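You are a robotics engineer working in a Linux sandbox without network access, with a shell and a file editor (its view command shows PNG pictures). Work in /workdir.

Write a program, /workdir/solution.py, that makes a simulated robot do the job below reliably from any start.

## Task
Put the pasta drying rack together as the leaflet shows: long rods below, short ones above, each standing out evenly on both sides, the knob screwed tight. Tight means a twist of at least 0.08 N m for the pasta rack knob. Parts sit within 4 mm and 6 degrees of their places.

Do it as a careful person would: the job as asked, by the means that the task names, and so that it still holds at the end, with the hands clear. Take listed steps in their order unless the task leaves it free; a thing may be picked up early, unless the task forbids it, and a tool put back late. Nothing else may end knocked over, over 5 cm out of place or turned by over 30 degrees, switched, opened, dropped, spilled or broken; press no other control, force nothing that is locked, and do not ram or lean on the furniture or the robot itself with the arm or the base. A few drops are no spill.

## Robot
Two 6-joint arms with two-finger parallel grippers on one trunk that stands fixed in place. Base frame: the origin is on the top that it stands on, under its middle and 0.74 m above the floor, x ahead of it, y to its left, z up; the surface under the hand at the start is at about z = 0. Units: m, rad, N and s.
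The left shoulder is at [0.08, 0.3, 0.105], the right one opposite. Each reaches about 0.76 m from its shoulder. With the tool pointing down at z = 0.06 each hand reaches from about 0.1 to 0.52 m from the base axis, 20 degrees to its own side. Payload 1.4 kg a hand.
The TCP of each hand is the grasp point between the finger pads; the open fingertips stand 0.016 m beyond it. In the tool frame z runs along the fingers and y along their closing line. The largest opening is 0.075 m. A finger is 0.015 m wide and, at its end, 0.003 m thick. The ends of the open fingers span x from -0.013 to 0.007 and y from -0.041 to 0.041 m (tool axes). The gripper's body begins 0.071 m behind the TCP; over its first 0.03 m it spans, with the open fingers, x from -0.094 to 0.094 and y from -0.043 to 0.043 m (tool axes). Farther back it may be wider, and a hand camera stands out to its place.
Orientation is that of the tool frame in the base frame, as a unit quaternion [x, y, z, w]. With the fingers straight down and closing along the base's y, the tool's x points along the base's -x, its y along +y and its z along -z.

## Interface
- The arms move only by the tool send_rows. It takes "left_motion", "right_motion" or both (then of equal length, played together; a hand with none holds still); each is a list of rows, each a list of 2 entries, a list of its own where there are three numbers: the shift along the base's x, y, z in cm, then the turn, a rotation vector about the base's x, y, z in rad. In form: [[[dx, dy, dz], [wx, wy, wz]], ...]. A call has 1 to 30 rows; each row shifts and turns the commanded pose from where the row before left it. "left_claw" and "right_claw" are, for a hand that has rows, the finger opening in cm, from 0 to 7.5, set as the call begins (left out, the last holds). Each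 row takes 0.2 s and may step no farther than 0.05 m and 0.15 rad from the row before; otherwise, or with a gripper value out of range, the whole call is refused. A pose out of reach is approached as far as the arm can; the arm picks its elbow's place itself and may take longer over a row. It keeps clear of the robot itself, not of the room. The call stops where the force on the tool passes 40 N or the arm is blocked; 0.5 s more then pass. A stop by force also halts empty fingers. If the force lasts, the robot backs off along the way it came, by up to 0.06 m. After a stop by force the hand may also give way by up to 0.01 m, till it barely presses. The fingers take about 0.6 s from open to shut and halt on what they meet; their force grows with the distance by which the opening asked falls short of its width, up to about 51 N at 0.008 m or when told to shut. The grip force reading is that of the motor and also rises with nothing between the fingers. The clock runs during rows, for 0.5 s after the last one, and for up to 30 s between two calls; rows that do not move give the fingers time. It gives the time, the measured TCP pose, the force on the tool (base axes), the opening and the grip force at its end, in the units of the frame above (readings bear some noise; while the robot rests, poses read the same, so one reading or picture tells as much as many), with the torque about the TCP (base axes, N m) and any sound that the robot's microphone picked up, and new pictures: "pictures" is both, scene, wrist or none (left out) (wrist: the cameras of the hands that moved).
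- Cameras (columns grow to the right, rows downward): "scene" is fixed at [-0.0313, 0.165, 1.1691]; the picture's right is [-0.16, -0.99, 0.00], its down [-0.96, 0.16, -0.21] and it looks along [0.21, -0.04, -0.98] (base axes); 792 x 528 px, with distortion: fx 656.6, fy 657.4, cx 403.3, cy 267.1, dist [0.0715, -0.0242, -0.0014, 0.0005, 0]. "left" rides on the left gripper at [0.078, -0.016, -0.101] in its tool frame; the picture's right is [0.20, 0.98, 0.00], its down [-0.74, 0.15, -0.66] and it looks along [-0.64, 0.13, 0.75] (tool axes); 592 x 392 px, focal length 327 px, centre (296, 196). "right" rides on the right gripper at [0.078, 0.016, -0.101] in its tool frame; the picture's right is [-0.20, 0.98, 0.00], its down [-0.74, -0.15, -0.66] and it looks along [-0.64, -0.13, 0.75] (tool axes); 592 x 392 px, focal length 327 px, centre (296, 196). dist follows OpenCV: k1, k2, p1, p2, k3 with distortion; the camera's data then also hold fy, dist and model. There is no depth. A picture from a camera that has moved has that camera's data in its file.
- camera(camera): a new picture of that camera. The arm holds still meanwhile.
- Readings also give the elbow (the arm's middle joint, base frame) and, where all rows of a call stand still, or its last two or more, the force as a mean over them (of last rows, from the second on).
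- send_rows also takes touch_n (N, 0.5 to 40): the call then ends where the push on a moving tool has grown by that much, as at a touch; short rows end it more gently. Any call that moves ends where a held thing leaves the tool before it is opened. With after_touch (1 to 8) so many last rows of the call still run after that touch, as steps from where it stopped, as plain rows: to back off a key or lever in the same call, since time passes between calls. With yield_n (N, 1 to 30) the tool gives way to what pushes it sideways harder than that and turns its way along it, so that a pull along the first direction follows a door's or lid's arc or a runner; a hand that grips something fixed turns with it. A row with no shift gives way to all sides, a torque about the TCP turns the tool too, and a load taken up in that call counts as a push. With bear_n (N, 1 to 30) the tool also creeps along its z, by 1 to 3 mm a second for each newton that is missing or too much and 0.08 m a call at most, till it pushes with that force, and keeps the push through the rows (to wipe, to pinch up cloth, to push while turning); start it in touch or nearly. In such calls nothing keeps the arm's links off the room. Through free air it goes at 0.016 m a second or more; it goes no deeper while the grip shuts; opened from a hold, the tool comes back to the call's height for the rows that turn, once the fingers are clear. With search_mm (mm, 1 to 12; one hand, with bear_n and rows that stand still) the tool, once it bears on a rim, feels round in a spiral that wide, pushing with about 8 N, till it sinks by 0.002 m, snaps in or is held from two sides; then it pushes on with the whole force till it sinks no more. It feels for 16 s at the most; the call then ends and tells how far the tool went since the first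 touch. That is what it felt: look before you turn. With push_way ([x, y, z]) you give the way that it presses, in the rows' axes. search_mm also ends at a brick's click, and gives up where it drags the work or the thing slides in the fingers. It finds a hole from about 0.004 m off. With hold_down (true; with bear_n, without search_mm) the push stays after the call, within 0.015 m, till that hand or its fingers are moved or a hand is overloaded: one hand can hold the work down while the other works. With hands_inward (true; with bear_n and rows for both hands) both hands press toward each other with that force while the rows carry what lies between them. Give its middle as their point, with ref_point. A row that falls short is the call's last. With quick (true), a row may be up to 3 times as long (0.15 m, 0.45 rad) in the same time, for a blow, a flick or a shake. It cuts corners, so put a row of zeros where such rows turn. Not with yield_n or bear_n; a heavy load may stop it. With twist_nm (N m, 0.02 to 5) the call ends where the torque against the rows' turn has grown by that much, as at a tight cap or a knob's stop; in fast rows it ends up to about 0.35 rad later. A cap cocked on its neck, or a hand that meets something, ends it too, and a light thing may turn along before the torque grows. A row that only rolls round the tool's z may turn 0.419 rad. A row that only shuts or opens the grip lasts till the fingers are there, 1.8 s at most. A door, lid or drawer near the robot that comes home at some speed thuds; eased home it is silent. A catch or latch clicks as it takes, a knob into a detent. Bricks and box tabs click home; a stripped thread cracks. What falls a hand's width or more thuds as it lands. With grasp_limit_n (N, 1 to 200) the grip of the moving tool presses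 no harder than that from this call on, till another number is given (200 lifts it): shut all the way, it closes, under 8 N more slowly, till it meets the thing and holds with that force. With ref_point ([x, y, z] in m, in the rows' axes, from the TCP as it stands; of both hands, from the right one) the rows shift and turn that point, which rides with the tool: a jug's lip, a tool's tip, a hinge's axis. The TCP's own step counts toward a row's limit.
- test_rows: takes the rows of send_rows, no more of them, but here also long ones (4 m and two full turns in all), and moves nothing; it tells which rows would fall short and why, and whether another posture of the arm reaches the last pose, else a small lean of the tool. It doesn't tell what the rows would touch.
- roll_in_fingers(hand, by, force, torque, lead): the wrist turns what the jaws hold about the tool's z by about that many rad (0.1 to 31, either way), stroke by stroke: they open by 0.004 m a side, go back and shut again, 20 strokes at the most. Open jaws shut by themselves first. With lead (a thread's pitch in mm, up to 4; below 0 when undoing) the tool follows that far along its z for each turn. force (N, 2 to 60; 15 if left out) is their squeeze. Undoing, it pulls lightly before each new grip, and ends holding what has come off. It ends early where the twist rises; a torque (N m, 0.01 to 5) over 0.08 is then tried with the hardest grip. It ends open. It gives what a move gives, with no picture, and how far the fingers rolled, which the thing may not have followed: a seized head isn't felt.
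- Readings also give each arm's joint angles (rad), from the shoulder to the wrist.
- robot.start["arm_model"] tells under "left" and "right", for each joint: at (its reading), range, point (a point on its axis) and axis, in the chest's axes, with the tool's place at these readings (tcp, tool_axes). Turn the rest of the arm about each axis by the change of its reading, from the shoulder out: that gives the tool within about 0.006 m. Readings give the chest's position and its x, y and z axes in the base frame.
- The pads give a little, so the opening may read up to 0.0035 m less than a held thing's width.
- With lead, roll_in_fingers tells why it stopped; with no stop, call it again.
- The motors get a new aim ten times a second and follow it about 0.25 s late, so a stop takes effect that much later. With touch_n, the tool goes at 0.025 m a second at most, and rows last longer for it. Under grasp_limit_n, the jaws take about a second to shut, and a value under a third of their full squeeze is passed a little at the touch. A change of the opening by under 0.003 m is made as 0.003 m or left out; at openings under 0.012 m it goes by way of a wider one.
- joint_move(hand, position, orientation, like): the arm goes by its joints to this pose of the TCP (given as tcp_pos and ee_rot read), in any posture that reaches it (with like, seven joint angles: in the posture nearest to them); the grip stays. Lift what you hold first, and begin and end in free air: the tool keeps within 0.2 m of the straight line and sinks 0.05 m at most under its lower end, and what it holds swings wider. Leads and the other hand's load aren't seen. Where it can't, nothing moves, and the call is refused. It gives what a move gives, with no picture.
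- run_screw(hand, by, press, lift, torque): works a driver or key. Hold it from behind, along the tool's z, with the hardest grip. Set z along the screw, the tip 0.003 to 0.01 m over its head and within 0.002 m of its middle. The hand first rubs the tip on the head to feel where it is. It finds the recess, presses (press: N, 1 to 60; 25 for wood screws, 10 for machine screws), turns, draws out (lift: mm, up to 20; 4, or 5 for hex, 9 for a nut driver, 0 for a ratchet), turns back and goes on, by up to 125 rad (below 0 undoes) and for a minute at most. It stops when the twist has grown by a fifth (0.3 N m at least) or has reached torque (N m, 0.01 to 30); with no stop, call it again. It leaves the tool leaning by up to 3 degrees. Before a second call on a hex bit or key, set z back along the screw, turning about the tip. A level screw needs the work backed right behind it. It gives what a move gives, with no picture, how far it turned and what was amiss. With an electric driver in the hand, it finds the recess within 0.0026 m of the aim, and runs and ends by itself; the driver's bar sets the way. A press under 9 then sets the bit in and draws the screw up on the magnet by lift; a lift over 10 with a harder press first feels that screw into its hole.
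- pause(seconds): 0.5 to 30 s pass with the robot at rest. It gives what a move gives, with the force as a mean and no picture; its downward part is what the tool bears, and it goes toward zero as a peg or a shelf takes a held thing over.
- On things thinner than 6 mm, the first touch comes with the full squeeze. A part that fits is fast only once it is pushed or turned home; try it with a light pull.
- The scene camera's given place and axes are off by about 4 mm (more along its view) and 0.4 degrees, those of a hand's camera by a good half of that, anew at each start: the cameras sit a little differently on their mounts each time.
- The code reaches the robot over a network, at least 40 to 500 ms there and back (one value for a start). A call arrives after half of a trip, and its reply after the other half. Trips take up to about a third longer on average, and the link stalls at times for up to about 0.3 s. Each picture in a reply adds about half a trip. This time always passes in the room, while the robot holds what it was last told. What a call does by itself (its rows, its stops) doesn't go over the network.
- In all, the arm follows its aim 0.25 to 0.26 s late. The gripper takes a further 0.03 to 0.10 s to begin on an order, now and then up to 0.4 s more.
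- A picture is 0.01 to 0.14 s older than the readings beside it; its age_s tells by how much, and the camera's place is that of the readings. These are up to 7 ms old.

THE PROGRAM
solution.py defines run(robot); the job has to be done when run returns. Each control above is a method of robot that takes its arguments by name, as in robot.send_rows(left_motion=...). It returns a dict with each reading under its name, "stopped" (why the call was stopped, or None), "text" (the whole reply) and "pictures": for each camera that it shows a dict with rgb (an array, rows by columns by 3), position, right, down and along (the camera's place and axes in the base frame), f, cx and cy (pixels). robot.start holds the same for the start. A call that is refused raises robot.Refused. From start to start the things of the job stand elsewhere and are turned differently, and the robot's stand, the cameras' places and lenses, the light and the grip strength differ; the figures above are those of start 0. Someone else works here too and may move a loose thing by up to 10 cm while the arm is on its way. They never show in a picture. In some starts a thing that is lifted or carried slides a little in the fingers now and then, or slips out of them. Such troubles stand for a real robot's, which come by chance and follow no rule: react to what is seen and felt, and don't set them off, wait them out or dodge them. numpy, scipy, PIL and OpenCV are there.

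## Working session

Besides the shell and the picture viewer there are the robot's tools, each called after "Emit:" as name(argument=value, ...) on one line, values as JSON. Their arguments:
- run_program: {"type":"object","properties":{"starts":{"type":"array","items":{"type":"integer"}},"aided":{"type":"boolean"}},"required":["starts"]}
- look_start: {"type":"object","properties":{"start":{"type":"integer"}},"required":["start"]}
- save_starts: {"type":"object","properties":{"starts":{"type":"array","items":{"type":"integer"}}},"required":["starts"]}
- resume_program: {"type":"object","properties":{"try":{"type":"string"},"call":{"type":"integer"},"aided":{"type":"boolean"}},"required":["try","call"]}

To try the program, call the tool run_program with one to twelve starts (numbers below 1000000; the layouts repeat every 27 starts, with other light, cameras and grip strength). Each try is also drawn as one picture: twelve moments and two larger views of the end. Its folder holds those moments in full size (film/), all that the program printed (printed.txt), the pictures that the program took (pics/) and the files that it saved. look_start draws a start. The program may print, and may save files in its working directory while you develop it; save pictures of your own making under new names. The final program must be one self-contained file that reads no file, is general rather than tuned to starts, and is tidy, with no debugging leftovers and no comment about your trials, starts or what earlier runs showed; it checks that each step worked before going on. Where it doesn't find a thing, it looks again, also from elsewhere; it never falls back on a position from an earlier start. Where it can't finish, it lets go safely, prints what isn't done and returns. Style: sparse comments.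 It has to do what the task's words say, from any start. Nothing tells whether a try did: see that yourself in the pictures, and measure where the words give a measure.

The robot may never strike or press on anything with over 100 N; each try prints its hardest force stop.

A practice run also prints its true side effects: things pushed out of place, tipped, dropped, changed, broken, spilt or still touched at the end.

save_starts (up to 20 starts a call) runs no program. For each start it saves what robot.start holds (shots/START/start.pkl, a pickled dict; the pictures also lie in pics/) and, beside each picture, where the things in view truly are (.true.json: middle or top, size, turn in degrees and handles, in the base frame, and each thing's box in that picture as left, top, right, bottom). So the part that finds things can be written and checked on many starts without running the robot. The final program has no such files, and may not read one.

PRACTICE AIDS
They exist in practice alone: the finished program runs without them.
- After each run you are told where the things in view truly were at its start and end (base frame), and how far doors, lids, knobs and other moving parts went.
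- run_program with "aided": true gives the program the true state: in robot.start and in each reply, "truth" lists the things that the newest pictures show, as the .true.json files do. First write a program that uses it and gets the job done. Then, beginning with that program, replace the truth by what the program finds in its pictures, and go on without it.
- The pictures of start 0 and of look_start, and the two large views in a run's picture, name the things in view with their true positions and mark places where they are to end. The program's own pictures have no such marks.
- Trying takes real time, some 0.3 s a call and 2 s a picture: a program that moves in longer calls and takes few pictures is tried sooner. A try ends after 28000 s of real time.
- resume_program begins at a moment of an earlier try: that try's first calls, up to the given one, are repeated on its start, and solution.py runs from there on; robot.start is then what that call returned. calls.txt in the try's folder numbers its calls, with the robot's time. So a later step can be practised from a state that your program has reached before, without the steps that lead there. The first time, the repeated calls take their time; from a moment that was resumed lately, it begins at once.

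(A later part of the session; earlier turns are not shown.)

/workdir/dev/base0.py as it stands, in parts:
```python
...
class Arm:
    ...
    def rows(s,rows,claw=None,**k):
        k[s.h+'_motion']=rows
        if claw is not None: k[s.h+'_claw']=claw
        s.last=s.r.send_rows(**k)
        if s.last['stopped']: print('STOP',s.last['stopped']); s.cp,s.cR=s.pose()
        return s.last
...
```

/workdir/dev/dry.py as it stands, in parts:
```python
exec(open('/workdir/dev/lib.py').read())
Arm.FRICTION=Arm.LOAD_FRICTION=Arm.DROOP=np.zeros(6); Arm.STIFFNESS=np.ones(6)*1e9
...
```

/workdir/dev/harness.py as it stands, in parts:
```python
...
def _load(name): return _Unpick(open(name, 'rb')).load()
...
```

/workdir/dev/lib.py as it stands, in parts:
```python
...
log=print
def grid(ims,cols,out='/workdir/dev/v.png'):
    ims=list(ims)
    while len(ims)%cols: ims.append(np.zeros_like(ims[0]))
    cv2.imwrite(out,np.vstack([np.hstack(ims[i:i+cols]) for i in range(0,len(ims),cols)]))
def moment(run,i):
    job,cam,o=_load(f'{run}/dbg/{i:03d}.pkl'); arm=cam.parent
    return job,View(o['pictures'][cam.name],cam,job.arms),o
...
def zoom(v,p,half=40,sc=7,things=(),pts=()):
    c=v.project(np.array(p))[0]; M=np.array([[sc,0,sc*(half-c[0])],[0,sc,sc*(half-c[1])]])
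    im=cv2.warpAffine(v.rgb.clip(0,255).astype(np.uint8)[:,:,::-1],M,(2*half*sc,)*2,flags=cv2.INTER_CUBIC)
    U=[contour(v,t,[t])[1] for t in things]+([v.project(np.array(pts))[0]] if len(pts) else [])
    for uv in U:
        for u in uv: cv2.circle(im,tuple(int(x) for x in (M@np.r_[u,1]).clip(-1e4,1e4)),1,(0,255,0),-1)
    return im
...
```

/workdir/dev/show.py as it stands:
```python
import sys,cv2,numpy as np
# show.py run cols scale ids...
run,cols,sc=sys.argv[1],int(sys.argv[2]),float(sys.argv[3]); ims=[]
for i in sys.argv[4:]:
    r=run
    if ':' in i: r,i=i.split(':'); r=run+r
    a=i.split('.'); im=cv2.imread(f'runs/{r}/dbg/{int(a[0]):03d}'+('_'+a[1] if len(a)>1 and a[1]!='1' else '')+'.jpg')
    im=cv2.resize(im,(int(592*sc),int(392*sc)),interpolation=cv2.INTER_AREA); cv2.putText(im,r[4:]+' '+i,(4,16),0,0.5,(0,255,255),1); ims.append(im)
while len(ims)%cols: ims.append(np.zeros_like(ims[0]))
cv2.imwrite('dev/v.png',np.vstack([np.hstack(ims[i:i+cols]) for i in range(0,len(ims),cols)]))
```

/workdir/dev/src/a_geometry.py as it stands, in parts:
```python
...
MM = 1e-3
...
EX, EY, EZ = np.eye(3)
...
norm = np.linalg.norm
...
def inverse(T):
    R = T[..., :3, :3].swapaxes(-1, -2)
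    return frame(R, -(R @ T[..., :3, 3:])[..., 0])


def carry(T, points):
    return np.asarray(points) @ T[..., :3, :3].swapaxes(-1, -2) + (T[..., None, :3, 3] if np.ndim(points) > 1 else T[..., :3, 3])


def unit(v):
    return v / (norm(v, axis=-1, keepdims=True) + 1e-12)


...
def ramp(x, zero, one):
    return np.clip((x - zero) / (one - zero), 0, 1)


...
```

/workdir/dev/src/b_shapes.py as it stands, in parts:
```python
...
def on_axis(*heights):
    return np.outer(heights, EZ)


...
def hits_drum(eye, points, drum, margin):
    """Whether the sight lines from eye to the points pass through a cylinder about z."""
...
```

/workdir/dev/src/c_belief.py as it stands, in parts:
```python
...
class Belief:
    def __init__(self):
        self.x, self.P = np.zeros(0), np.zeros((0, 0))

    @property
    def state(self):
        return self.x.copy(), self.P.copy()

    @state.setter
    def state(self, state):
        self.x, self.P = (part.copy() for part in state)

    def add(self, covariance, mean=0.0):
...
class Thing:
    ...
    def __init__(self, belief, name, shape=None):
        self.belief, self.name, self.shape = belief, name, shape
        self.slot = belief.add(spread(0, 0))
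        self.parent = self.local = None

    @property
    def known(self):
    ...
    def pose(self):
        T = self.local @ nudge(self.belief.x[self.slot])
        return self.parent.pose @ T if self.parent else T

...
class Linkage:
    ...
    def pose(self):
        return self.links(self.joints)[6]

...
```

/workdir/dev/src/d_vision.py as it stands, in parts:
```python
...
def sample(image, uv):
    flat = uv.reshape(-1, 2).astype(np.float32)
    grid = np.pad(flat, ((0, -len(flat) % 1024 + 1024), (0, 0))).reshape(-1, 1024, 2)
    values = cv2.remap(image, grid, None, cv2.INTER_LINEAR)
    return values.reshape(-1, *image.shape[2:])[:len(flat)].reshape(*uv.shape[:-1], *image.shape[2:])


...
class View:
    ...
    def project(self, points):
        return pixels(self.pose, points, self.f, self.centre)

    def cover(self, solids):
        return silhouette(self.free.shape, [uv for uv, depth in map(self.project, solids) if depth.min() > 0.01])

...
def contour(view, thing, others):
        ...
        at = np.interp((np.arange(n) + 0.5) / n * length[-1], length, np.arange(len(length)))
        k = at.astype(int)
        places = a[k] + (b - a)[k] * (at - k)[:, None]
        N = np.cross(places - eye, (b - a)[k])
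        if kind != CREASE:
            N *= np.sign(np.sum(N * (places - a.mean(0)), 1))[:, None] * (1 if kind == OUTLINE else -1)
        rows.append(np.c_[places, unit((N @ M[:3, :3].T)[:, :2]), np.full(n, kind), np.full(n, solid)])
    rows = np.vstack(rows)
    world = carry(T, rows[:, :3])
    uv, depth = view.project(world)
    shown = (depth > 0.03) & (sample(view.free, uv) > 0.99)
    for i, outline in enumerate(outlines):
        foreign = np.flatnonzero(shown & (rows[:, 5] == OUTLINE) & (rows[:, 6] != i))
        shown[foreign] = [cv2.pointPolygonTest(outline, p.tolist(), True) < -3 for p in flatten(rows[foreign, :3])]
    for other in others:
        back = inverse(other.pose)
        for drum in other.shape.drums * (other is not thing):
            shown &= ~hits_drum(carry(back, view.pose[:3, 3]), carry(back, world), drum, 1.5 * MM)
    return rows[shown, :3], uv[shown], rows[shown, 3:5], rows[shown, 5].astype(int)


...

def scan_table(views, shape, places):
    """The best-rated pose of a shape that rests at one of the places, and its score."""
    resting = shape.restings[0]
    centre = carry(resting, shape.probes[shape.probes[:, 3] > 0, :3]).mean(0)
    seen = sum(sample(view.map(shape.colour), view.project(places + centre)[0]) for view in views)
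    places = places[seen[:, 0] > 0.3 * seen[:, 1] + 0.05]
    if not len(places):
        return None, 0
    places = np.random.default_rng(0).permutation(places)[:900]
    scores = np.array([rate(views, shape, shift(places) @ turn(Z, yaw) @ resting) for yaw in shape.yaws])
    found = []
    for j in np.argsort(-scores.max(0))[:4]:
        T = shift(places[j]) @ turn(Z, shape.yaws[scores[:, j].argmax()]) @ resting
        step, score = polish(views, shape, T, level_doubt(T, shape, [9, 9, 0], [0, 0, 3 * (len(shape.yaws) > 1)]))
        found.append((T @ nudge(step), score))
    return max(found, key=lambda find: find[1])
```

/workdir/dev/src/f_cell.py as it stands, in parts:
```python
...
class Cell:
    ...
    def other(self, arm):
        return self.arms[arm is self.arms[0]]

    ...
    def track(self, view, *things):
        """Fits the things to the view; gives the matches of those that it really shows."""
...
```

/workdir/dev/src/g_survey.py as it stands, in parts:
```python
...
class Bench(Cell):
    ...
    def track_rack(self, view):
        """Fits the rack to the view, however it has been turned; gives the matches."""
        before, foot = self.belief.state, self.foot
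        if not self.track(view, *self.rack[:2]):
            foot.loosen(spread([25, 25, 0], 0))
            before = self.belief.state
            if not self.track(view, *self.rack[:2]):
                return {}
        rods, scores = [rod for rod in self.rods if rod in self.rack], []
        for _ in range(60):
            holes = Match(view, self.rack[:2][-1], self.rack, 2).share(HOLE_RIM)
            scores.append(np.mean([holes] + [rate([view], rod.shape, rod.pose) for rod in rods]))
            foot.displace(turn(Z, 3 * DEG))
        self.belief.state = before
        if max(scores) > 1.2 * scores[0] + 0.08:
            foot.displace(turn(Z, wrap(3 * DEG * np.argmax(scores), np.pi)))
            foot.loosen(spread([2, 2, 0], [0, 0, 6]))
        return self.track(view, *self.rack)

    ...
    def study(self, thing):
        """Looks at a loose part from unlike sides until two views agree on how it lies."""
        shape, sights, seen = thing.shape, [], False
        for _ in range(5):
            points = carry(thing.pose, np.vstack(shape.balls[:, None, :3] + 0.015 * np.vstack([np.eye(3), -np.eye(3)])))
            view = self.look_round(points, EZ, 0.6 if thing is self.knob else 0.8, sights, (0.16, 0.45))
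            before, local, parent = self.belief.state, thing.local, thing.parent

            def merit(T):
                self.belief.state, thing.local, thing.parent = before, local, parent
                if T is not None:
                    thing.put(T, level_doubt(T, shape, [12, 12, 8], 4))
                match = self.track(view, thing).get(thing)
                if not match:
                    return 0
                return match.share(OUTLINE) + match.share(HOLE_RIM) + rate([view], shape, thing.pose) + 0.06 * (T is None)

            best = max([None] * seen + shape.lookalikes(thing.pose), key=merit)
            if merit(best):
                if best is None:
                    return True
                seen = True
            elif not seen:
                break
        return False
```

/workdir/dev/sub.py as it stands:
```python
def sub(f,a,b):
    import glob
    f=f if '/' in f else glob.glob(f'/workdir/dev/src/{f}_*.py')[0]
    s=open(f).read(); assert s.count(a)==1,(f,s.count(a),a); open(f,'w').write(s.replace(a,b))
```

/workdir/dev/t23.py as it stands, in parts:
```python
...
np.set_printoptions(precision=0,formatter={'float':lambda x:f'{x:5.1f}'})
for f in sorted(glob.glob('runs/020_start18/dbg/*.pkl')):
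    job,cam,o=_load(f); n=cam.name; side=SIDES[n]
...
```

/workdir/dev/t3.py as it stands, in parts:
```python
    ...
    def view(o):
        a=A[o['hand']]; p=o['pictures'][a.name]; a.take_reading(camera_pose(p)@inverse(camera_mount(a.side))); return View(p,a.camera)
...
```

```bash
cd /workdir && grep -h SETBACK runs/026_*/log.txt | cut -c1-200; grep -v "   fit" runs/026_start0/log.txt | cut -c1-210 | head -150; tail -4 /tmp/dryA.txt
```

```text
[214 504s] SETBACK the right arm cannot go that way @ correct/guide/take/glide/follow 
[258 614s] SETBACK the left arm cannot go that way @ correct/guide/take/glide/follow 
[270 645s] SETBACK the right arm cannot go that way @ fetch/guide/take/glide/follow 
[282 676s] SETBACK the right arm cannot go that way @ fetch/guide/take/glide/follow 
[294 704s] SETBACK the right arm cannot go that way @ fetch/guide/take/glide/follow 
[182 426s] SETBACK the left arm cannot go that way @ fetch/guide/take/glide/follow 
[196 458s] SETBACK the left arm cannot go that way @ fetch/guide/take/glide/follow 
[208 491s] SETBACK the left arm cannot go that way @ fetch/guide/take/glide/follow 
[145 419s] SETBACK the right arm cannot go that way @ correct/guide/take/glide/follow 
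[155 449s] SETBACK the right arm cannot go that way @ correct/guide/take/glide/follow 
[165 475s] SETBACK the right arm cannot go that way @ correct/guide/take/glide/follow 
[39 109s] SETBACK the left arm cannot go that way @ fetch/guide/take/glide/follow 
[61 175s] SETBACK the foot is not where it was seen @ attempt/fit_post/fetch/guide/take 
[63 177s] SETBACK the left arm stopped: out of reach @ release/glide/follow/drive/send 
[29 67s] cpu 13
[29 67s] CHECKPOINT survey
[29 67s] study post
[33 87s] study done True [ 455.1 -126.    16.1   74.9   65.6  -74.6]
[33 87s] lift post right 0.88 hold [ -2.6   0.  116.4   0.  118.    0. ]
[43 108s] lift done [ -5.4   0.6 118.8  -2.1 116.9   0.8] w 33.4
[43 108s] present post
[43 108s] park left
[46 118s] glance done False progress [-24.5   1. ] doubt [1.23 1.25 0.83]
[48 124s] glance done True progress [-25.5   1.2] doubt [0.23 0.92 0.31]
[49 126s] settle done progress [-5.4  0.9] doubt [0.44 1.09 0.52]
[51 132s] glance done True progress [-5.3  2.4] doubt [0.31 0.33 0.29]
[53 136s] settle done progress [-8.2  1.3] doubt [0.46 0.71 0.42]
[54 136s] glance done True progress [-8.3  0.9] doubt [0.36 0.34 0.28]
[55 136s] glance done False progress [-8.1  1.3] doubt [0.45 0.52 0.35]
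[60 148s] settle done progress [-2.7  0.3] doubt [0.52 0.89 0.5 ]
[66 168s] glance done True progress [8.5 0.5] doubt [0.84 0.63 0.61]
[68 173s] leave progress [20.2  5.1] doubt [0.94 1.   0.73]
[68 173s] release right
[70 177s] measure post
[74 185s] measure done [-0.  -0.3 29.2  0.5  0.   0. ] foot [268.1 -83.6  -0.2  -0.   -0.   -2. ]
      TRUTH foot(265,-81,15 y177 t0) post(265,-81,144 y-3 t0) knob(439,-463,16 y177 t0)
[74 185s] cpu 12
[74 185s] CHECKPOINT fit_post
[74 185s] lift long rod left 0.62 hold [ -2.9   0.  -47.3 141.8   0.  110.8]
[83 203s] lift done [ -3.7  -0.3 -47.6 141.3   0.4 111. ] w 10.6
[83 203s] present long rod
[85 209s] glance done False progress [-26.1   3. ] doubt [4.13 1.97 2.46]
[87 216s] glance done True progress [-26.3   3.1] doubt [0.38 1.55 0.42]
[88 219s] settle done progress [-9.6  1.7] doubt [0.65 1.54 0.8 ]
[90 222s] glance done True progress [-8.5  2. ] doubt [0.33 1.05 0.4 ]
[91 225s] settle done progress [-7.1  0.9] doubt [0.36 1.2  0.5 ]
[94 233s] glance done True progress [-7.   0.7] doubt [0.3  0.34 0.31]
[94 233s] settle done progress [-7.   0.7] doubt [0.3  0.34 0.31]
[95 233s] glance done True progress [-7.1  0.6] doubt [0.29 0.31 0.24]
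[96 233s] glance done False progress [-7.1  0.6] doubt [0.31 0.36 0.3 ]
[97 236s] settle done progress [-4.2  0.3] doubt [0.39 0.79 0.42]
[98 240s] has_entered progress [16.2  1.2] doubt [0.51 0.99 0.66]
[99 240s] glance done True progress [16.4  0.3] doubt [2.25 1.44 3.1 ]
[100 240s] glance done False progress [16.3  1.6] doubt [1.23 0.85 3.1 ]
[100 240s] has_entered done True
[103 252s] leave progress [168.6   1.8] doubt [0.83 1.06 0.79]
[103 252s] release left
[105 256s] measure long rod
[109 264s] measure done [  0.2   0.   55.2  91.1 -51.8 -90.2] foot [266.7 -81.4  -0.1   0.   -0.   -2.1]
      TRUTH foot(265,-81,15 y177 t0) post(265,-81,144 y-2 t0) lrod(263,-81,85 y-2 t54) knob(439,-463,16 y177 t0)
[109 264s] cpu 9
[109 264s] CHECKPOINT fit_rod0
[109 264s] lift long rod left 0.89 hold [  -3.     0.  -134.   127.3    0.   127.3]
[118 283s] lift done [  -7.8    0.8 -134.2 -129.2    0.6 -124.6] w 10.6
[118 283s] present long rod
[120 290s] glance done False progress [-23.8   4.6] doubt [3.94 1.74 1.92]
[123 299s] glance done True progress [-26.1   9.8] doubt [0.62 1.48 0.55]
[124 302s] settle done progress [-7.8  0.9] doubt [0.84 1.52 0.86]
[126 309s] glance done True progress [-7.7  1.1] doubt [0.69 0.2  0.67]
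[127 311s] settle done progress [-7.6  1.9] doubt [0.8  0.91 0.72]
[128 311s] glance done True progress [-7.5  1.9] doubt [0.78 0.19 0.63]
[129 311s] glance done False progress [-7.4  2. ] doubt [0.79 0.34 0.64]
[131 316s] settle done progress [-4.3  0.7] doubt [0.78 0.97 0.68]
[132 319s] has_entered progress [15.4  0.7] doubt [0.84 1.22 0.8 ]
[133 319s] glance done True progress [15.5  0.4] doubt [2.8  0.44 3.13]
[134 319s] glance done False progress [15.3  0.2] doubt [2.69 0.46 3.13]
[134 319s] has_entered done True
[137 330s] leave progress [168.4   1.6] doubt [1.09 1.39 0.81]
[137 330s] release left
[139 334s] measure long rod
[143 344s] measure done [  0.7   0.5  82.1  94.4 -12.4 -58.1] foot [267.6 -81.6  -0.1   0.    0.   -1.7]
      TRUTH foot(265,-81,15 y177 t0) post(265,-81,144 y-2 t0) lrod(264,-82,112 y43 t54) lrod(263,-81,85 y-2 t54) knob(439,-463,16 y177 t0)
[143 344s] cpu 9
[143 344s] CHECKPOINT fit_rod1
[143 344s] lift long rod left 0.77 hold [  -2.9    0.  -134.7    0.    76.     0. ]
[152 362s] lift done [  -4.1   -0.1 -134.1    0.4   76.1   -0.2] w 10.6
[152 362s] present long rod
[154 365s] glance done False progress [-26.8   2.4] doubt [4.63 3.06 2.01]
[156 368s] glance done True progress [-24.4   3.5] doubt [4.25 0.84 0.55]
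[158 374s] settle done progress [-6.6  0.7] doubt [4.3  1.48 0.73]
[160 377s] glance done True progress [-6.1  1.8] doubt [1.45 0.72 0.35]
[160 377s] settle done progress [-6.1  1.8] doubt [1.45 0.72 0.35]
[162 382s] glance done True progress [-6.1  0.8] doubt [0.28 0.18 0.3 ]
[162 382s] settle done progress [-6.1  0.8] doubt [0.28 0.18 0.3 ]
[163 382s] glance done True progress [-6.1  0.8] doubt [0.26 0.17 0.27]
[164 382s] glance done False progress [-6.2  1. ] doubt [0.39 0.37 0.27]
[168 393s] settle done progress [-4.2  0.7] doubt [0.8  1.15 0.49]
[169 397s] has_entered progress [15.9  1.3] doubt [0.82 1.22 0.5 ]
[170 397s] glance done True progress [15.8  1.9] doubt [2.41 1.54 3.06]
[171 397s] glance done False progress [15.4  2.2] doubt [1.64 0.96 1.73]
[171 397s] has_entered done True
[173 407s] leave progress [167.8   2.3] doubt [1.02 1.33 0.62]
[173 407s] release left
[175 411s] measure long rod
[179 423s] measure done [  0.8  -0.9 109.   85.3  35.4 -35.8] foot [267.3 -82.1  -0.1   0.    0.1  -2.2]
      TRUTH foot(265,-81,15 y177 t0) post(265,-81,144 y-2 t0) lrod(264,-82,112 y43 t54) lrod(265,-81,139 y-92 t53) lrod(263,-81,85 y-2 t54) knob(439,-463,16 y177 t0)
[179 423s] cpu 9
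[179 423s] CHECKPOINT fit_rod2
[179 423s] lift long rod left 0.51 hold [ -2.6   0.  -70.9   0.   62.    0. ]
[188 442s] lift done [ -3.3   0.2 -69.6  -0.2  62.2  -0.2] w 11.0
[188 442s] present long rod
[188 442s] park right
[191 454s] glance done False progress [-24.7   3.4] doubt [2.45 1.03 1.83]
[193 458s] glance done True progress [-20.6   3.9] doubt [0.17 0.44 0.38]
[196 465s] settle done progress [-5.5  0.1] doubt [0.66 0.94 0.54]
[198 469s] glance done True progress [-5.5  1. ] doubt [0.44 0.64 0.39]
[198 469s] settle done progress [-5.5  1. ] doubt [0.44 0.64 0.39]
[199 469s] glance done True progress [-5.4  1. ] doubt [0.44 0.63 0.37]
[200 469s] glance done False progress [-5.3  1.6] doubt [0.22 0.27 0.25]
[201 472s] settle done progress [-3.8  0.8] doubt [0.35 0.62 0.28]
[202 475s] has_entered progress [16.8  1.6] doubt [0.69 0.87 0.44]
[203 475s] glance done True progress [16.6  0.4] doubt [1.61 2.32 3.07]
[204 475s] glance done False progress [15.8  0.5] doubt [0.29 0.33 0.61]
[204 475s] has_entered done True
[206 485s] leave progress [166.3   1.9] doubt [0.89 1.05 0.5 ]
[206 485s] release left
[208 489s] measure long rod
[212 498s] measure done [  2.3  -0.9 136.9   0.1  98.  -69.5] foot [266.5 -82.3  -0.1   0.    0.1  -2. ]
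      TRUTH foot(265,-81,15 y177 t0) post(265,-81,144 y-2 t0) lrod(264,-82,112 y43 t54) lrod(264,-80,166 y-47 t54) lrod(265,-81,139 y-92 t54) lrod(263,-81,85 y-2 t54) knob(439,-463,16 y177 t0)
[212 498s] guide long rod right 0.84 hold [  -2.9    0.  -134.7  110.8    0.   141.8] by [ 0.  -0.   2.2 -0.   0.   0. ]
[214 504s] SETBACK the right arm cannot go that way @ correct/guide/take/glide/follow 
      TRUTH foot(265,-81,15 y177 t0) post(265,-81,144 y-2 t0) lrod(264,-82,112 y43 t54) lrod(264,-80,166 y-47 t54) lrod(265,-81,139 y-92 t54) lrod(263,-81,85 y-2 t54) knob(439,-463,16 y177 t0)
[214 504s] recover 
[214 504s] release right
[216 509s] measure long rod
[220 517s] measure done [ -0.9   1.2 136.3 -98.1  -0.2  68.9] foot [266.9 -82.4  -0.1   0.    0.  178. ]
      TRUTH foot(265,-81,15 y177 t0) post(265,-81,144 y-2 t0) lrod(264,-82,112 y43 t54) lrod(264,-80,166 y-47 t54) lrod(265,-81,139 y-92 t54) lrod(263,-81,85 y-2 t54) knob(439,-463,16 y177 t0)
[220 517s] cpu 10
[220 517s] CHECKPOINT fit_rod3
[224 528s] lift short rod right 0.50 hold [ -2.9   0.  -48.7   0.   76.    0. ]
[233 545s] lift done [ -3.6  -0.1 -49.6   0.2  76.3   0.1] w 10.6
[233 545s] present short rod
[235 552s] glance done False progress [-29.5   1.5] doubt [2.81 0.85 1.16]
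[237 558s] glance done True progress [-23.4   2.6] doubt [0.14 0.65 0.44]
[238 562s] settle done progress [-8.   1.7] doubt [0.54 0.78 0.66]
[240 567s] glance done True progress [-8.2  1.7] doubt [0.4  0.28 0.31]
[240 567s] settle done progress [-8.2  1.7] doubt [0.4  0.28 0.31]
[241 567s] glance done True progress [-8.2  1.6] doubt [0.39 0.26 0.25]
[242 567s] glance done True progress [-8.3  1.7] doubt [0.29 0.18 0.25]
[243 571s] settle done progress [-3.3  0.5] doubt [0.44 0.45 0.47]
[244 576s] has_entered progress [14.1  1.1] doubt [0.5  0.7  0.49]
[245 576s] glance done True progress [14.   1.8] doubt [1.89 1.17 3.05]
[246 576s] glance done True progress [14.2  1.1] doubt [0.51 0.22 0.44]
[246 576s] has_entered done True
[249 589s] leave progress [128.7   0.7] doubt [0.62 0.82 0.52]
[249 589s] release right
[251 593s] measure short rod
[255 602s] measure done [  2.9  -0.  163.5  90.6 -52.3 -90.8] foot [266.7 -81.9  -0.1   0.1  -0.  178. ]
      TRUTH foot(265,-81,15 y177 t0) post(265,-81,144 y-2 t0) lrod(264,-82,112 y42 t54) lrod(263,-79,166 y-47 t54) lrod(265,-81,139 y-92 t54) lrod(263,-81,85 y-2 t54) srod(267,-81,193 y178 t54) knob(439,-463,16
[255 602s] guide short rod left 0.89 hold [ -3.    0.  -71.  127.3   0.  127.3] by [-0.   0.  -2.9  0.  -0.   0. ]
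[255 602s] park right
[258 614s] SETBACK the left arm cannot go that way @ correct/guide/take/glide/follow 
      TRUTH foot(265,-81,15 y177 t0) post(265,-81,144 y-2 t0) lrod(264,-82,112 y42 t54) lrod(263,-79,166 y-47 t54) lrod(265,-81,139 y-92 t54) lrod(263,-81,85 y-2 t54) srod(267,-81,193 y178 t54) knob(439,-463,16
[258 614s] recover 
20 pR90 lL31 lL84 lL84 <p 3cm 25> lL66 sR73 sR57 <p 0cm 25> sR62 kR12 orbit104r | sim 643 pics 116 cpu 32
22 !!no hand can bring the post to its place @att/fit_post!! !!no hand can bring the post to its place @att/fit_post!! !!no hand can bring the post to its place @att/fit_post!! FAILED | sim 15 pics 4 cpu 11
24 pR84 lL84 <p 0cm 50> lL76 <p 3cm 50> lL82 lL31 sR57 sL72 sL64 kL16 !!the left arm cannot go that way @release/glide!! orbit76l | sim 701 pics 116 cpu 46
26 pR90 lL84 lL72 <p 3cm 25> lL66 lL84 sR74 sR72 !!the left arm cannot get out of the way @move/make_room!! LAY sR71 !!the left arm cannot get out of the way @reserve/make_room!! LAY sR30 !!the left arm cannot get out of the way @reserve/make_room!! FAILED | sim 506 pics 92 cpu 103
```

```bash
cd /workdir && python - <<'E'
exec(open('dev/sub.py').read())
sub('c','''        self.x, self.P = np.zeros(0), np.zeros((0, 0))

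    @property
    def state(self):
        return self.x.copy(), self.P.copy()

    @state.setter
    def state(self, state):
        self.x, self.P = (part.copy() for part in state)
''','''        self.x, self.P, self.things = np.zeros(0), np.zeros((0, 0)), []

    @property
    def state(self):
        return self.x.copy(), self.P.copy(), [(thing.parent, thing.local) for thing in self.things]

    @state.setter
    def state(self, state):
        self.x, self.P = state[0].copy(), state[1].copy()
        for thing, place in zip(self.things, state[2]):
            thing.parent, thing.local = place
''')
sub('c','''        self.parent = self.local = None
''','''        self.parent = self.local = None
        belief.things.append(self)
''')
sub('g','''            before, local, parent = self.belief.state, thing.local, thing.parent
''','''            before = self.belief.state
''')
sub('g','''                self.belief.state, thing.local, thing.parent = before, local, parent
''','''                self.belief.state = before
''')
E
grep -v "   fit" runs/026_start2/log.txt | cut -c1-170 | sed -n '1,75p'; grep -v "   fit" runs/026_start7/log.txt | cut -c1-170
```

```text
[28 75s] cpu 13
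[28 75s] CHECKPOINT survey
[28 75s] study post
[32 98s] study done True [ 430.8 -142.5   12.4   51.1   78.9  -51.3]
[32 98s] lift post right 0.14 hold [ -3.    0.  175.  127.3   0.  127.3]
[41 121s] lift done [ -3.9  -1.1 176.7 126.1  -1.6 127. ] w 33.8
[41 121s] lay_down right [ 613.1 -353.8   19.  -115.1   22.6  115.1]
[44 132s] release right
[46 137s] study post
[50 148s] study done True [ 613.1 -355.7   13.4 -115.7   22.6  114.7]
[50 148s] lift post right 0.37 hold [ -2.9   0.  115.6 139.9   0.  113.3]
[59 171s] lift done [ -1.7  -0.5 113.5 140.   -0.2 112.7] w 33.6
[59 171s] lay_down right [ 442.3 -356.5   19.   -93.3   49.9   93.3]
[62 180s] release right
[64 184s] study post
[68 200s] study done True [ 444.  -358.8   12.2  -93.2   49.7   93.2]
[68 200s] lift post right 0.57 hold [ -2.6   0.  116.4   0.  118.    0. ]
[78 227s] lift done [ -3.4   0.4 118.2  -1.  117.2  -0.9] w 33.6
[78 227s] present post
[78 227s] park left
[81 240s] glance done False progress [-22.6   7.6] doubt [1.55 1.19 0.88]
[83 247s] glance done True progress [-23.1   7.4] doubt [0.71 0.57 0.31]
[85 253s] settle done progress [-6.4  1.1] doubt [0.75 0.93 0.58]
[87 260s] glance done True progress [-7.   1.5] doubt [0.42 0.38 0.28]
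[87 260s] settle done progress [-7.   1.5] doubt [0.42 0.38 0.28]
[88 260s] glance done True progress [-7.1  1.7] doubt [0.38 0.34 0.25]
[89 260s] glance done False progress [-6.7  1.9] doubt [0.47 0.63 0.33]
[95 279s] settle done progress [-3.3  1.8] doubt [0.68 0.91 0.55]
[97 282s] glance done True progress [5.1 0.6] doubt [0.87 0.75 0.51]
[99 289s] leave progress [19.4  7.7] doubt [0.96 1.13 0.69]
[99 289s] release right
[101 294s] measure post
[105 303s] measure done [  0.3  -0.2  29.9   0.   -0.2 179. ] foot [255.1  52.3  -0.1  -0.    0.1 -65. ]
      TRUTH foot(256,55,15 y-67 t0) post(256,55,144 y113 t0) knob(196,-450,16 y-162 t0)
[105 303s] cpu 28
[105 303s] CHECKPOINT fit_post
[105 303s] lift long rod left 0.28 hold [ -2.6   0.  -46.6 154.3   0.   92.7]
[115 328s] lift done [ -14.1    3.3  -46.1 -156.6    0.9  -86.3] w 10.7
[115 328s] present long rod
[115 328s] park right
[118 340s] glance done False progress [-21.2   3. ] doubt [2.33 1.98 5.55]
[120 347s] glance done True progress [-12.3   9.6] doubt [0.62 1.51 0.85]
[122 353s] settle done progress [-5.9  1.8] doubt [0.85 1.61 0.95]
[124 357s] glance done True progress [-6.   2.1] doubt [0.82 1.   0.94]
[125 361s] settle done progress [-8.3  1.2] doubt [0.8  1.29 0.93]
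[127 364s] glance done True progress [-7.8  0.9] doubt [0.73 1.18 0.59]
[127 364s] settle done progress [-7.8  0.9] doubt [0.73 1.18 0.59]
[128 364s] glance done True progress [-7.6  0.9] doubt [0.73 1.17 0.53]
[129 364s] glance done False progress [-7.5  1. ] doubt [0.75 1.17 0.55]
[130 369s] settle done progress [-4.1  0.5] doubt [0.73 1.27 0.58]
[131 374s] has_entered progress [17.3  1.7] doubt [0.69 1.32 0.63]
[132 374s] glance done True progress [17.4  1. ] doubt [1.64 2.57 3.13]
[133 374s] glance done False progress [16.4  1.7] doubt [0.91 1.4  2.95]
[133 374s] has_entered done True
[135 386s] leave progress [167.9   2. ] doubt [0.8  1.33 0.74]
[135 386s] release left
[137 391s] measure long rod
[143 414s] measure done [  5.    0.1  55.3 -58.4  76.7 -58.2] foot [252.8  51.7  -0.1  -0.   -0.  114. ]
      TRUTH foot(256,55,15 y-67 t0) post(256,55,144 y113 t0) lrod(262,39,85 y-67 t72) knob(196,-450,16 y-162 t0)
[143 414s] guide long rod right 0.84 hold [  -2.9    0.  -134.7  110.8    0.   141.8] by [-0. -0.  5. -0.  0.  0.]
[145 419s] SETBACK the right arm cannot go that way @ correct/guide/take/glide/follow 
      TRUTH foot(256,55,15 y-67 t0) post(256,55,144 y113 t0) lrod(262,39,85 y-67 t72) knob(196,-450,16 y-162 t0)
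[145 419s] recover 
[145 419s] release right
[147 425s] measure long rod
[153 442s] measure done [   6.     0.    55.  -109.4  -28.6  110.6] foot [254.3  51.7  -0.1   0.    0.  114. ]
      TRUTH foot(256,55,15 y-67 t0) post(256,55,144 y113 t0) lrod(262,39,85 y-67 t72) knob(196,-450,16 y-162 t0)
[153 442s] guide long rod right 0.84 hold [  -2.9    0.  -134.7  110.8    0.   141.8] by [-0. -0.  6. -0.  0.  0.]
[155 449s] SETBACK the right arm cannot go that way @ correct/guide/take/glide/follow 
      TRUTH foot(256,55,15 y-67 t0) post(256,55,144 y113 t0) lrod(262,39,85 y-67 t72) knob(196,-450,16 y-162 t0)
[155 449s] recover 
[155 449s] release right
[157 454s] measure long rod
[163 469s] measure done [   6.2    0.1   54.9 -109.3  -28.6  110.6] foot [254.4  51.6  -0.    0.    0.  114.1]
      TRUTH foot(256,55,15 y-67 t0) post(256,55,144 y113 t0) lrod(262,39,85 y-67 t72) knob(196,-450,16 y-162 t0)
[32 83s] cpu 18
[32 83s] CHECKPOINT survey
[32 83s] study post
[36 98s] study done True [ 554.4 -139.3   16.7   84.1   60.1  -84.3]
[36 98s] guide foot left 0.95 hold [ -3.   0.  36.   0. 180.   0.] by [-15.4  25.8  -0.    0.   -0.    0. ]
[39 109s] SETBACK the left arm cannot go that way @ fetch/guide/take/glide/follow 
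      TRUTH foot(198,2,15 y59 t0) post(517,-246,17 y-150 t90) knob(293,-435,16 y43 t0)
[39 109s] recover 
[39 109s] release left
[45 122s] study post
[49 133s] study done True [ 551.9 -138.7   15.4   83.8   59.7  -84. ]
[49 133s] guide foot left 0.95 hold [ -3.   0.  36.   0. 180.   0.] by [-15.6  25.6  -0.   -0.   -0.    0. ]
[61 175s] SETBACK the foot is not where it was seen @ attempt/fit_post/fetch/guide/take 
      TRUTH foot(198,2,15 y59 t0) post(517,-246,17 y-150 t90) knob(293,-435,16 y43 t0)
[61 175s] recover 
[61 175s] release left
[63 177s]   !! {'left hand out of reach, approached as far as the arm can': 'row 1 (row 1: joint 6 at its end (1 is at the shoulder); short by 0.011 m and 0.035 rad)'}
[63 177s] SETBACK the left arm stopped: out of reach @ release/glide/follow/drive/send 
      TRUTH foot(198,2,15 y59 t0) post(517,-246,17 y-150 t90) knob(293,-435,16 y43 t0)
```

```bash
cd /workdir && grep -n "" runs/026_start2/log.txt | awk -F: '$2 ~ /^\[(11[0-9]|12[0-9]|13[0-9]|14[0-3]) /' | grep fit | cut -c1-190 | awk 'NR<=70'
```

```text
279:[110 318s]    fit 40.1 left surprise 1 long rod n94 0.99/0.00 d0.4
280:[110 318s]    fit 40.2 left surprise 1 long rod n94 0.99/0.00 d0.4
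281:[115 328s]    fit 41.1 left surprise 1 long rod n38 0.68/0.00 d1.9
282:[115 328s]    fit 41.2 left surprise 1 long rod n38 0.68/0.00 d1.9
283:[115 328s]    fit 41.3 left surprise 3 long rod n38 0.97/0.00 d7.5
287:[118 340s]    fit 42.1 left surprise 3 long rod n45 0.76/0.00 d1.9
288:[118 340s]    fit 42.2 left surprise 4 long rod n45 0.82/0.00 d1.8
290:[120 347s]    fit 43.1 right surprise 45 long rod n92 0.82/0.00 d12.1 | foot n103 0.97/0.00 d2.3 | post n200 0.78/0.97 d2.3
291:[120 347s]    fit 43.2 right surprise 44 long rod n93 0.77/0.00 d14.4 | foot n103 0.97/0.00 d2.3 | post n197 0.77/0.97 d2.3
292:[120 347s]    fit 43.3 right surprise 38 long rod n93 0.78/0.00 d13.1 | foot n103 0.97/0.00 d2.4 | post n200 0.91/0.98 d2.3
295:[124 357s]    fit 44.1 right surprise 12 long rod n45 0.71/0.00 d1.3 | foot n58 1.00/0.00 d1.3 | post n190 0.93/0.97 d1.1
296:[124 357s]    fit 44.2 right surprise 12 long rod n45 0.71/0.00 d1.3 | foot n58 1.00/0.00 d1.3 | post n190 0.93/0.97 d1.1
299:[127 364s]    fit 45.1 right surprise 4 long rod n105 0.89/0.00 d0.9 | foot n71 1.00/0.00 d0.7 | post n83 0.89/1.00 d0.6
300:[127 364s]    fit 45.2 right surprise 4 long rod n105 0.89/0.00 d0.9 | foot n71 1.00/0.00 d0.7 | post n83 0.89/1.00 d0.6
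303:[128 364s]    fit 46.1 right surprise 1 long rod n105 0.89/0.00 d0.3 | foot n71 1.00/0.00 d0.0 | post n83 0.87/1.00 d0.0
304:[128 364s]    fit 46.2 right surprise 1 long rod n105 0.89/0.00 d0.3 | foot n71 1.00/0.00 d0.0 | post n83 0.87/1.00 d0.0
306:[129 364s]    fit 47.1 left surprise 2 long rod n43 0.72/0.00 d0.2
307:[129 364s]    fit 47.2 left surprise 2 long rod n43 0.72/0.00 d0.2
311:[132 374s]    fit 48.1 right surprise 3 long rod n106 0.99/0.00 d1.8 | foot n61 1.00/0.00 d0.2 | post n67 0.91/0.14 d0.3
312:[132 374s]    fit 48.2 right surprise 3 long rod n106 0.99/0.00 d1.8 | foot n61 1.00/0.00 d0.2 | post n67 0.88/0.14 d0.3
314:[133 374s]    fit 49.1 left surprise 1 long rod n44 0.91/0.00 d1.3
315:[133 374s]    fit 49.2 left surprise 1 long rod n44 0.91/0.00 d1.2
321:[139 394s]    fit 50.1 right surprise 26 foot n22 0.59/0.00 d4.0 | post n187 0.99/1.00 d4.1
322:[139 394s]    fit 50.2 right surprise 26 foot n22 0.59/0.00 d4.0 | post n187 0.99/1.00 d4.1
323:[139 394s]    fit 50.3 right surprise 14 foot n22 0.59/0.00 d5.0 | post n188 0.98/1.00 d5.1
324:[139 394s]    fit 50.4 right surprise 24 foot n22 0.91/0.00 d2.7 | post n187 0.99/1.00 d2.7 | long rod n92 0.89/0.00 d5.1
325:[139 394s]    fit 50.5 right surprise 24 foot n22 0.91/0.00 d2.7 | post n187 0.99/1.00 d2.7 | long rod n92 0.89/0.00 d5.1
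326:[141 407s]    fit 51.1 right surprise 25 foot n59 1.00/0.00 d4.8 | post n195 0.92/1.00 d4.7
327:[141 407s]    fit 51.2 right surprise 25 foot n59 1.00/0.00 d4.8 | post n195 0.92/1.00 d4.7
328:[141 407s]    fit 51.3 right surprise 2 foot n61 1.00/0.00 d0.7 | post n195 0.91/1.00 d0.7 | long rod n87 0.80/0.00 d0.9
329:[141 407s]    fit 51.4 right surprise 2 foot n61 1.00/0.00 d0.7 | post n195 0.91/1.00 d0.7 | long rod n87 0.80/0.00 d0.9
330:[143 414s]    fit 52.1 left surprise 17 foot n51 1.00/0.00 d1.3 | post n289 0.96/0.86 d1.4
331:[143 414s]    fit 52.2 left surprise 17 foot n51 1.00/0.00 d1.3 | post n289 0.96/0.86 d1.4
332:[143 414s]    fit 52.3 left surprise 9 foot n55 1.00/0.00 d1.8 | post n289 0.97/0.92 d1.8 | long rod n138 0.88/0.00 d1.4
333:[143 414s]    fit 52.4 left surprise 9 foot n55 1.00/0.00 d1.8 | post n289 0.97/0.92 d1.8 | long rod n138 0.88/0.00 d1.4
```

```bash
cd /workdir && python dev/show.py 026_start2 3 1.05 41.3 43.3 44.2 45.2 47.2 48.2 50.5 51.4 52.4
```

```text
(no output)
```

View /workdir/dev/v.png

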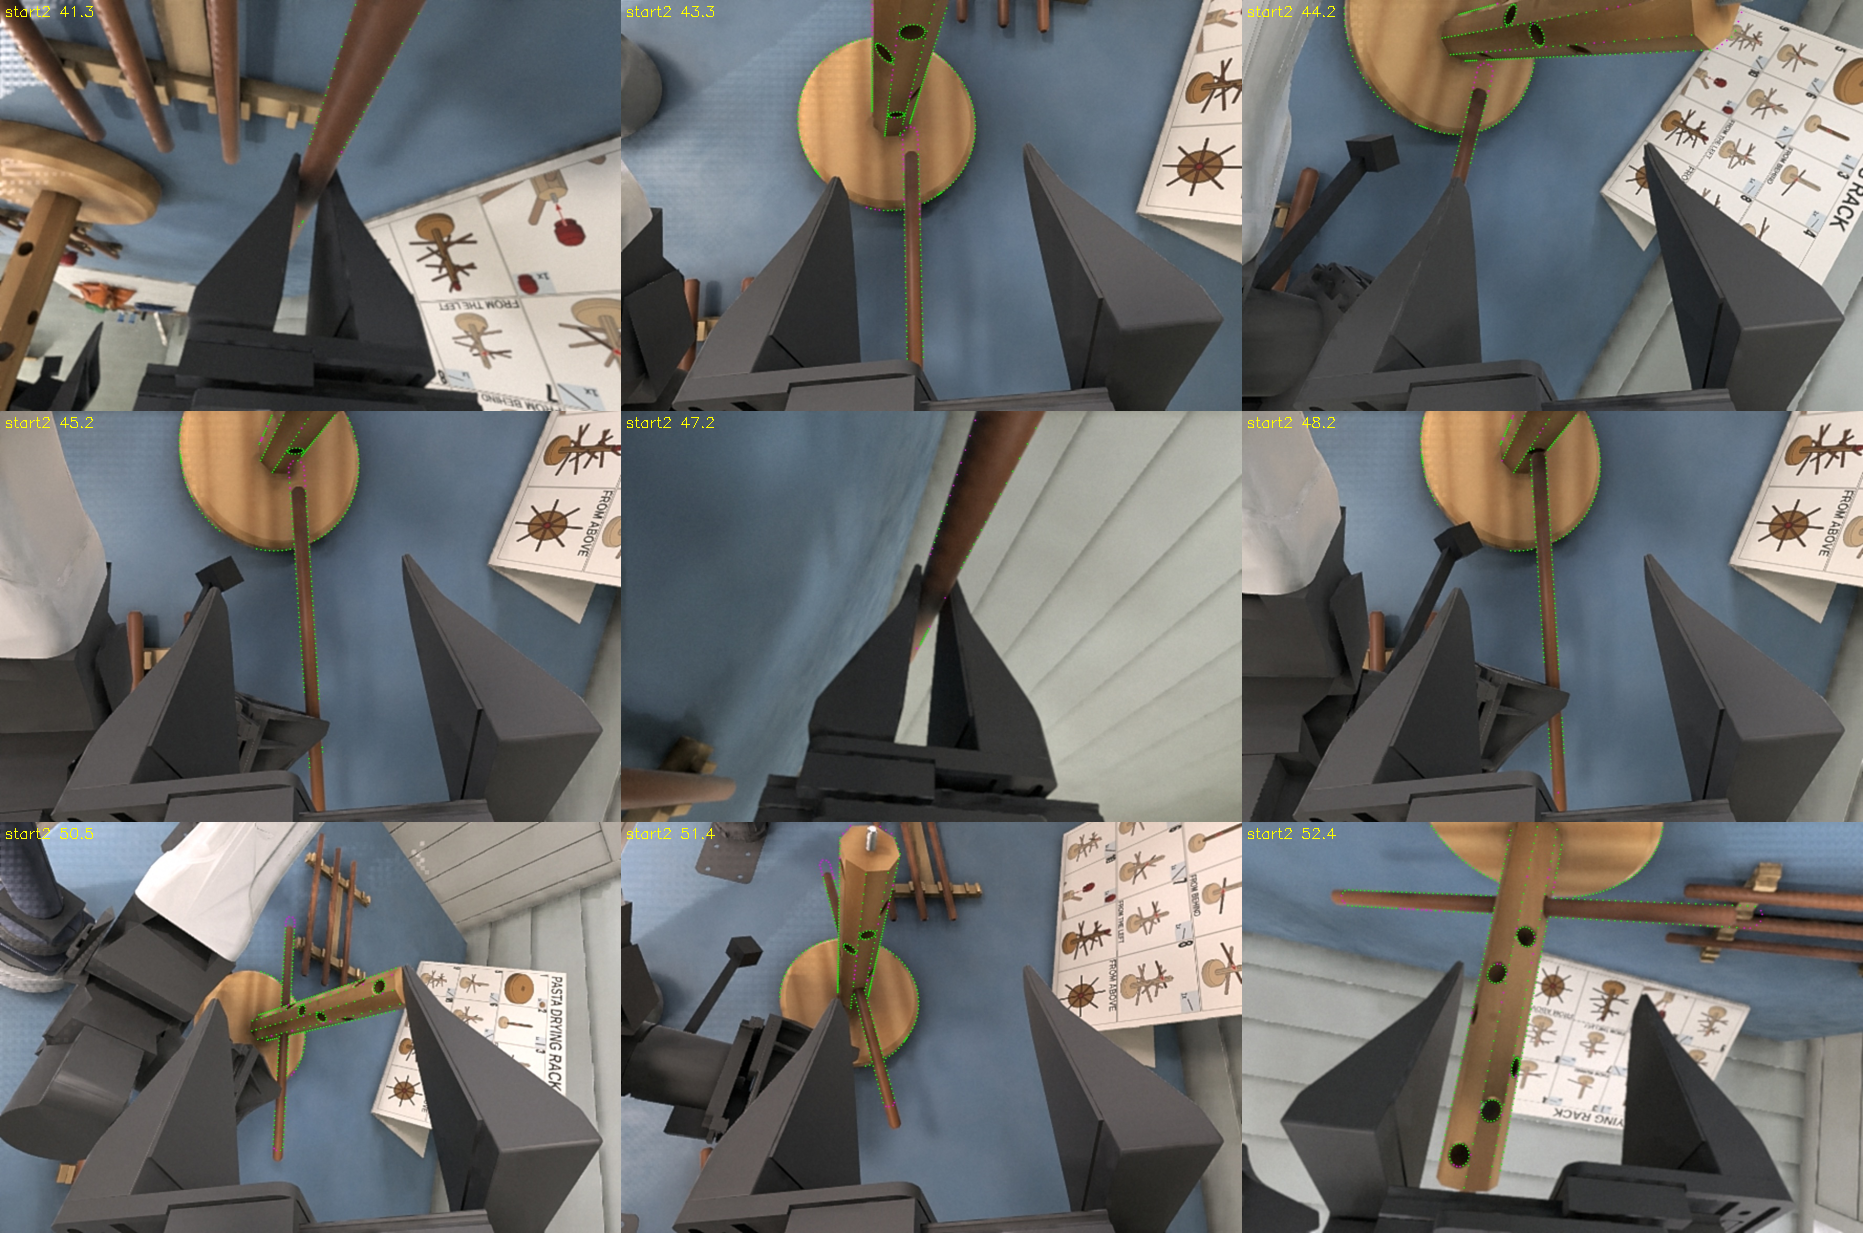

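```bash
cd /workdir && python - <<'E'
exec(open('dev/sub.py').read())
sub('d','''    world = carry(T, rows[:, :3])
    uv, depth = view.project(world)
    shown = (depth > 0.03) & (sample(view.free, uv) > 0.99)
''','''    world = carry(T, rows[:, :3])
    shown = view.shows(world, [other for other in others if other is not thing])
''')
sub('d','''    for other in others:
        back = inverse(other.pose)
        for drum in other.shape.drums * (other is not thing):
            shown &= ~hits_drum(carry(back, view.pose[:3, 3]), carry(back, world), drum, 1.5 * MM)
    return rows[shown, :3], uv[shown], rows[shown, 3:5], rows[shown, 5].astype(int)
''','''    return rows[shown, :3], view.project(world[shown])[0], rows[shown, 3:5], rows[shown, 5].astype(int)
''')
sub('d','''    def cover(self, solids):
''','''    def shows(self, points, things):
        """Whether the points are in the picture, with neither the robot nor the things before them."""
        uv, depth = self.project(points)
        shown = (depth > 0.03) & (sample(self.free, uv) > 0.99)
        for thing in things:
            back = inverse(thing.pose)
            for drum in thing.shape.drums:
                shown &= ~hits_drum(carry(back, self.pose[:3, 3]), carry(back, points), drum, 1.5 * MM)
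        return shown

    def cover(self, solids):
''')
sub('d','''def scan_table(''','''def scan_axis(view, rod, others):
    """How far a rod has to slide along its axis for its ends to show best, and how clearly each of them then does."""
    step, reach = 0.0005, 100
    n = round(rod.shape.half / step)
    axis = carry(rod.pose, on_axis(*np.arange(-n - reach, n + reach + 1) * step))
    strips = axis + unit(np.cross(axis - view.pose[:3, 3], rod.pose[:3, 2])) * np.array([-8.5, -3, 0, 3, 8.5])[:, None, None] * MM
    shown = view.shows(strips, others).all(0)
    rgb = cv2.blur(sample(view.rgb, view.project(strips)[0]), (5, 1))
    tone = np.log(rgb + 12) @ (np.eye(3) - 0.2)
    own = ramp(tone[2, :, 0] - tone[2, :, 1], 0.05, 0.15)
    there = own * ramp(np.minimum(norm(tone[0] - tone[1], axis=1), norm(tone[4] - tone[3], axis=1)), 0.03, 0.12)
    total = np.cumsum((there - 0.4) * shown) * step / 0.008
    middle = tone[1:4].mean(0)
    cut = ramp(norm(np.roll(middle, 5, 0) - np.roll(middle, -5, 0), axis=1), 0.04, 0.3) * np.roll(shown, 5) * np.roll(shown, -5)
    first = np.arange(8, 2 * reach - 7)
    ends = np.array([cut[first] * own[first + 5], cut[first + 2 * n] * own[first + 2 * n - 5]])
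    best = np.argmax(total[first + 2 * n] - total[first] + ends.sum(0) - 0.3 * abs(first / reach - 1))
    return (first[best] - reach) * step, ends[:, best]


def scan_table(''')
E
cat > dev/t24.py <<'E'
exec(open('/workdir/dev/lib.py').read())
ims=[]
for run in sorted(glob.glob('runs/026_*')):
    out=[]
    for f in sorted(glob.glob(run+'/dbg/*.pkl')):
        i=int(f[-7:-4]); job=_load(f)[0]
        if not job.at_hand or 'rod' not in job.at_hand.name: continue
        job,v,o=moment(run,i); job.belief.things=[]; r=job.at_hand
        seen=job.track(v,*dict.fromkeys([r,*job.rack]))
        if r not in seen: continue
        s,e=scan_axis(v,r,[t for t in job.things if t is not r])
        st='H' if r.parent in job.arms and r.parent is not v.camera.parent else 'h' if r.parent in job.arms else 'R' if r in job.rack else 't'
        out.append(f'{i}{st}:{s*1e3:.1f}({e[0]*9:.0f}{e[1]*9:.0f})')
        if abs(s)>0.003 and e.max()>0.3:
            p=carry(r.pose,(s+(2*e.argmax()-1)*r.shape.half)*EZ); im=zoom(v,p,40,3,[r],[p]); cv2.circle(im,(120,120),3,(0,0,255),1); cv2.putText(im,run[14:]+' '+out[-1],(2,14),0,0.5,(0,255,255),1); ims.append(im)
    print(run,' '.join(out))
grid(ims[:32],8)
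E
python dev/t24.py
```

```text
runs/026_start0 27t:-6.5(90) 28t:-11.5(90) 29h:0.0(00) 30h:0.0(00) 31H:20.5(09) 32H:-0.5(02) 33H:0.0(09) 34H:0.0(09) 35h:0.0(00) 36H:0.0(00) 37h:0.0(00) 38R:0.0(99) 39R:0.0(99) 40t:-2.0(90) 41t:-2.5(90) 42h:0.0(00) 43h:0.0(00) 44H:0.0(09) 45H:0.0(00) 46H:0.0(00) 47h:0.0(00) 48H:24.0(09) 49h:0.0(00) 50R:-1.5(90) 51R:0.0(99) 52t:0.0(90) 53t:0.0(90) 54h:-3.0(90) 56H:16.5(06) 57H:0.5(07) 58H:-0.5(09) 59H:-0.5(09) 61H:-22.5(04) 62h:0.0(00) 63R:0.0(99) 64R:-0.5(90) 65t:12.5(01) 66t:16.0(01) 67h:0.0(00) 68h:0.0(00) 69H:7.5(09) 70H:0.0(09) 71H:0.0(09) 72h:0.0(00) 73H:0.0(00) 74h:0.0(00) 75R:0.0(99) 76R:-0.5(99) 77R:3.5(90) 78R:0.0(99) 79R:-2.5(90) 80R:-5.0(90) 81R:13.5(09) 82t:7.0(07) 83t:8.5(07) 84h:-0.5(90) 85h:-0.5(90) 86H:-0.5(09) 87H:0.0(09) 88H:0.0(09) 89h:-0.5(90) 90H:0.0(00) 91h:-0.5(90) 92R:1.0(09) 93R:-2.5(90) 94R:-8.0(90) 95R:0.0(99) 96R:0.0(99) 97R:0.0(00) 98R:0.0(09) 101t:2.0(09) 102t:0.0(99) 103t:-0.5(99) 105t:0.0(09) 106t:-2.5(29) 107t:0.0(99) 108t:5.0(09)
runs/026_start13 27t:-4.5(90) 28t:-5.5(80) 29h:0.0(00) 30h:0.0(00) 31H:0.0(09) 32H:-0.5(95) 33H:0.0(93) 34h:0.0(00) 35H:-3.0(90) 36h:0.0(00) 37R:1.0(99) 38R:1.5(09) 39t:-2.0(90) 40t:-2.5(90) 41h:0.0(00) 42h:0.0(00) 43H:0.0(09) 44H:-1.5(09) 45H:-3.0(09) 46h:0.0(00) 47H:0.0(00) 48h:0.0(00) 49h:0.0(00) 50H:1.0(09) 51H:-3.5(02) 52H:-4.0(01) 53h:0.0(00) 54H:24.0(00) 55h:0.0(00) 56R:-0.5(99) 57R:2.0(92) 58t:0.0(90) 59t:0.0(90) 60h:-2.5(90) 61h:0.0(00) 62H:0.5(09) 63H:-0.5(09) 64H:-3.0(09) 66H:0.0(00) 68R:-1.0(99) 69R:4.0(09) 73t:-4.0(90) 74t:-13.5(09) 75t:1.5(99) 79t:1.5(99) 80t:-6.0(90)
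runs/026_start2 39t:-10.5(60) 40t:-13.0(40) 41h:0.0(00) 42h:0.0(00) 43H:-18.0(09) 44H:-18.0(09) 45H:-18.5(09) 46H:-18.5(09) 47h:0.0(00) 48H:0.0(00) 49h:0.0(00) 50R:-15.0(99) 51R:8.5(99) 53R:-13.5(90) 54R:17.5(19) 55R:-11.5(99) 56R:19.5(09) 57R:-13.0(90) 58R:17.5(99) 59R:-13.5(79) 61R:-12.5(90)
runs/026_start7 
```

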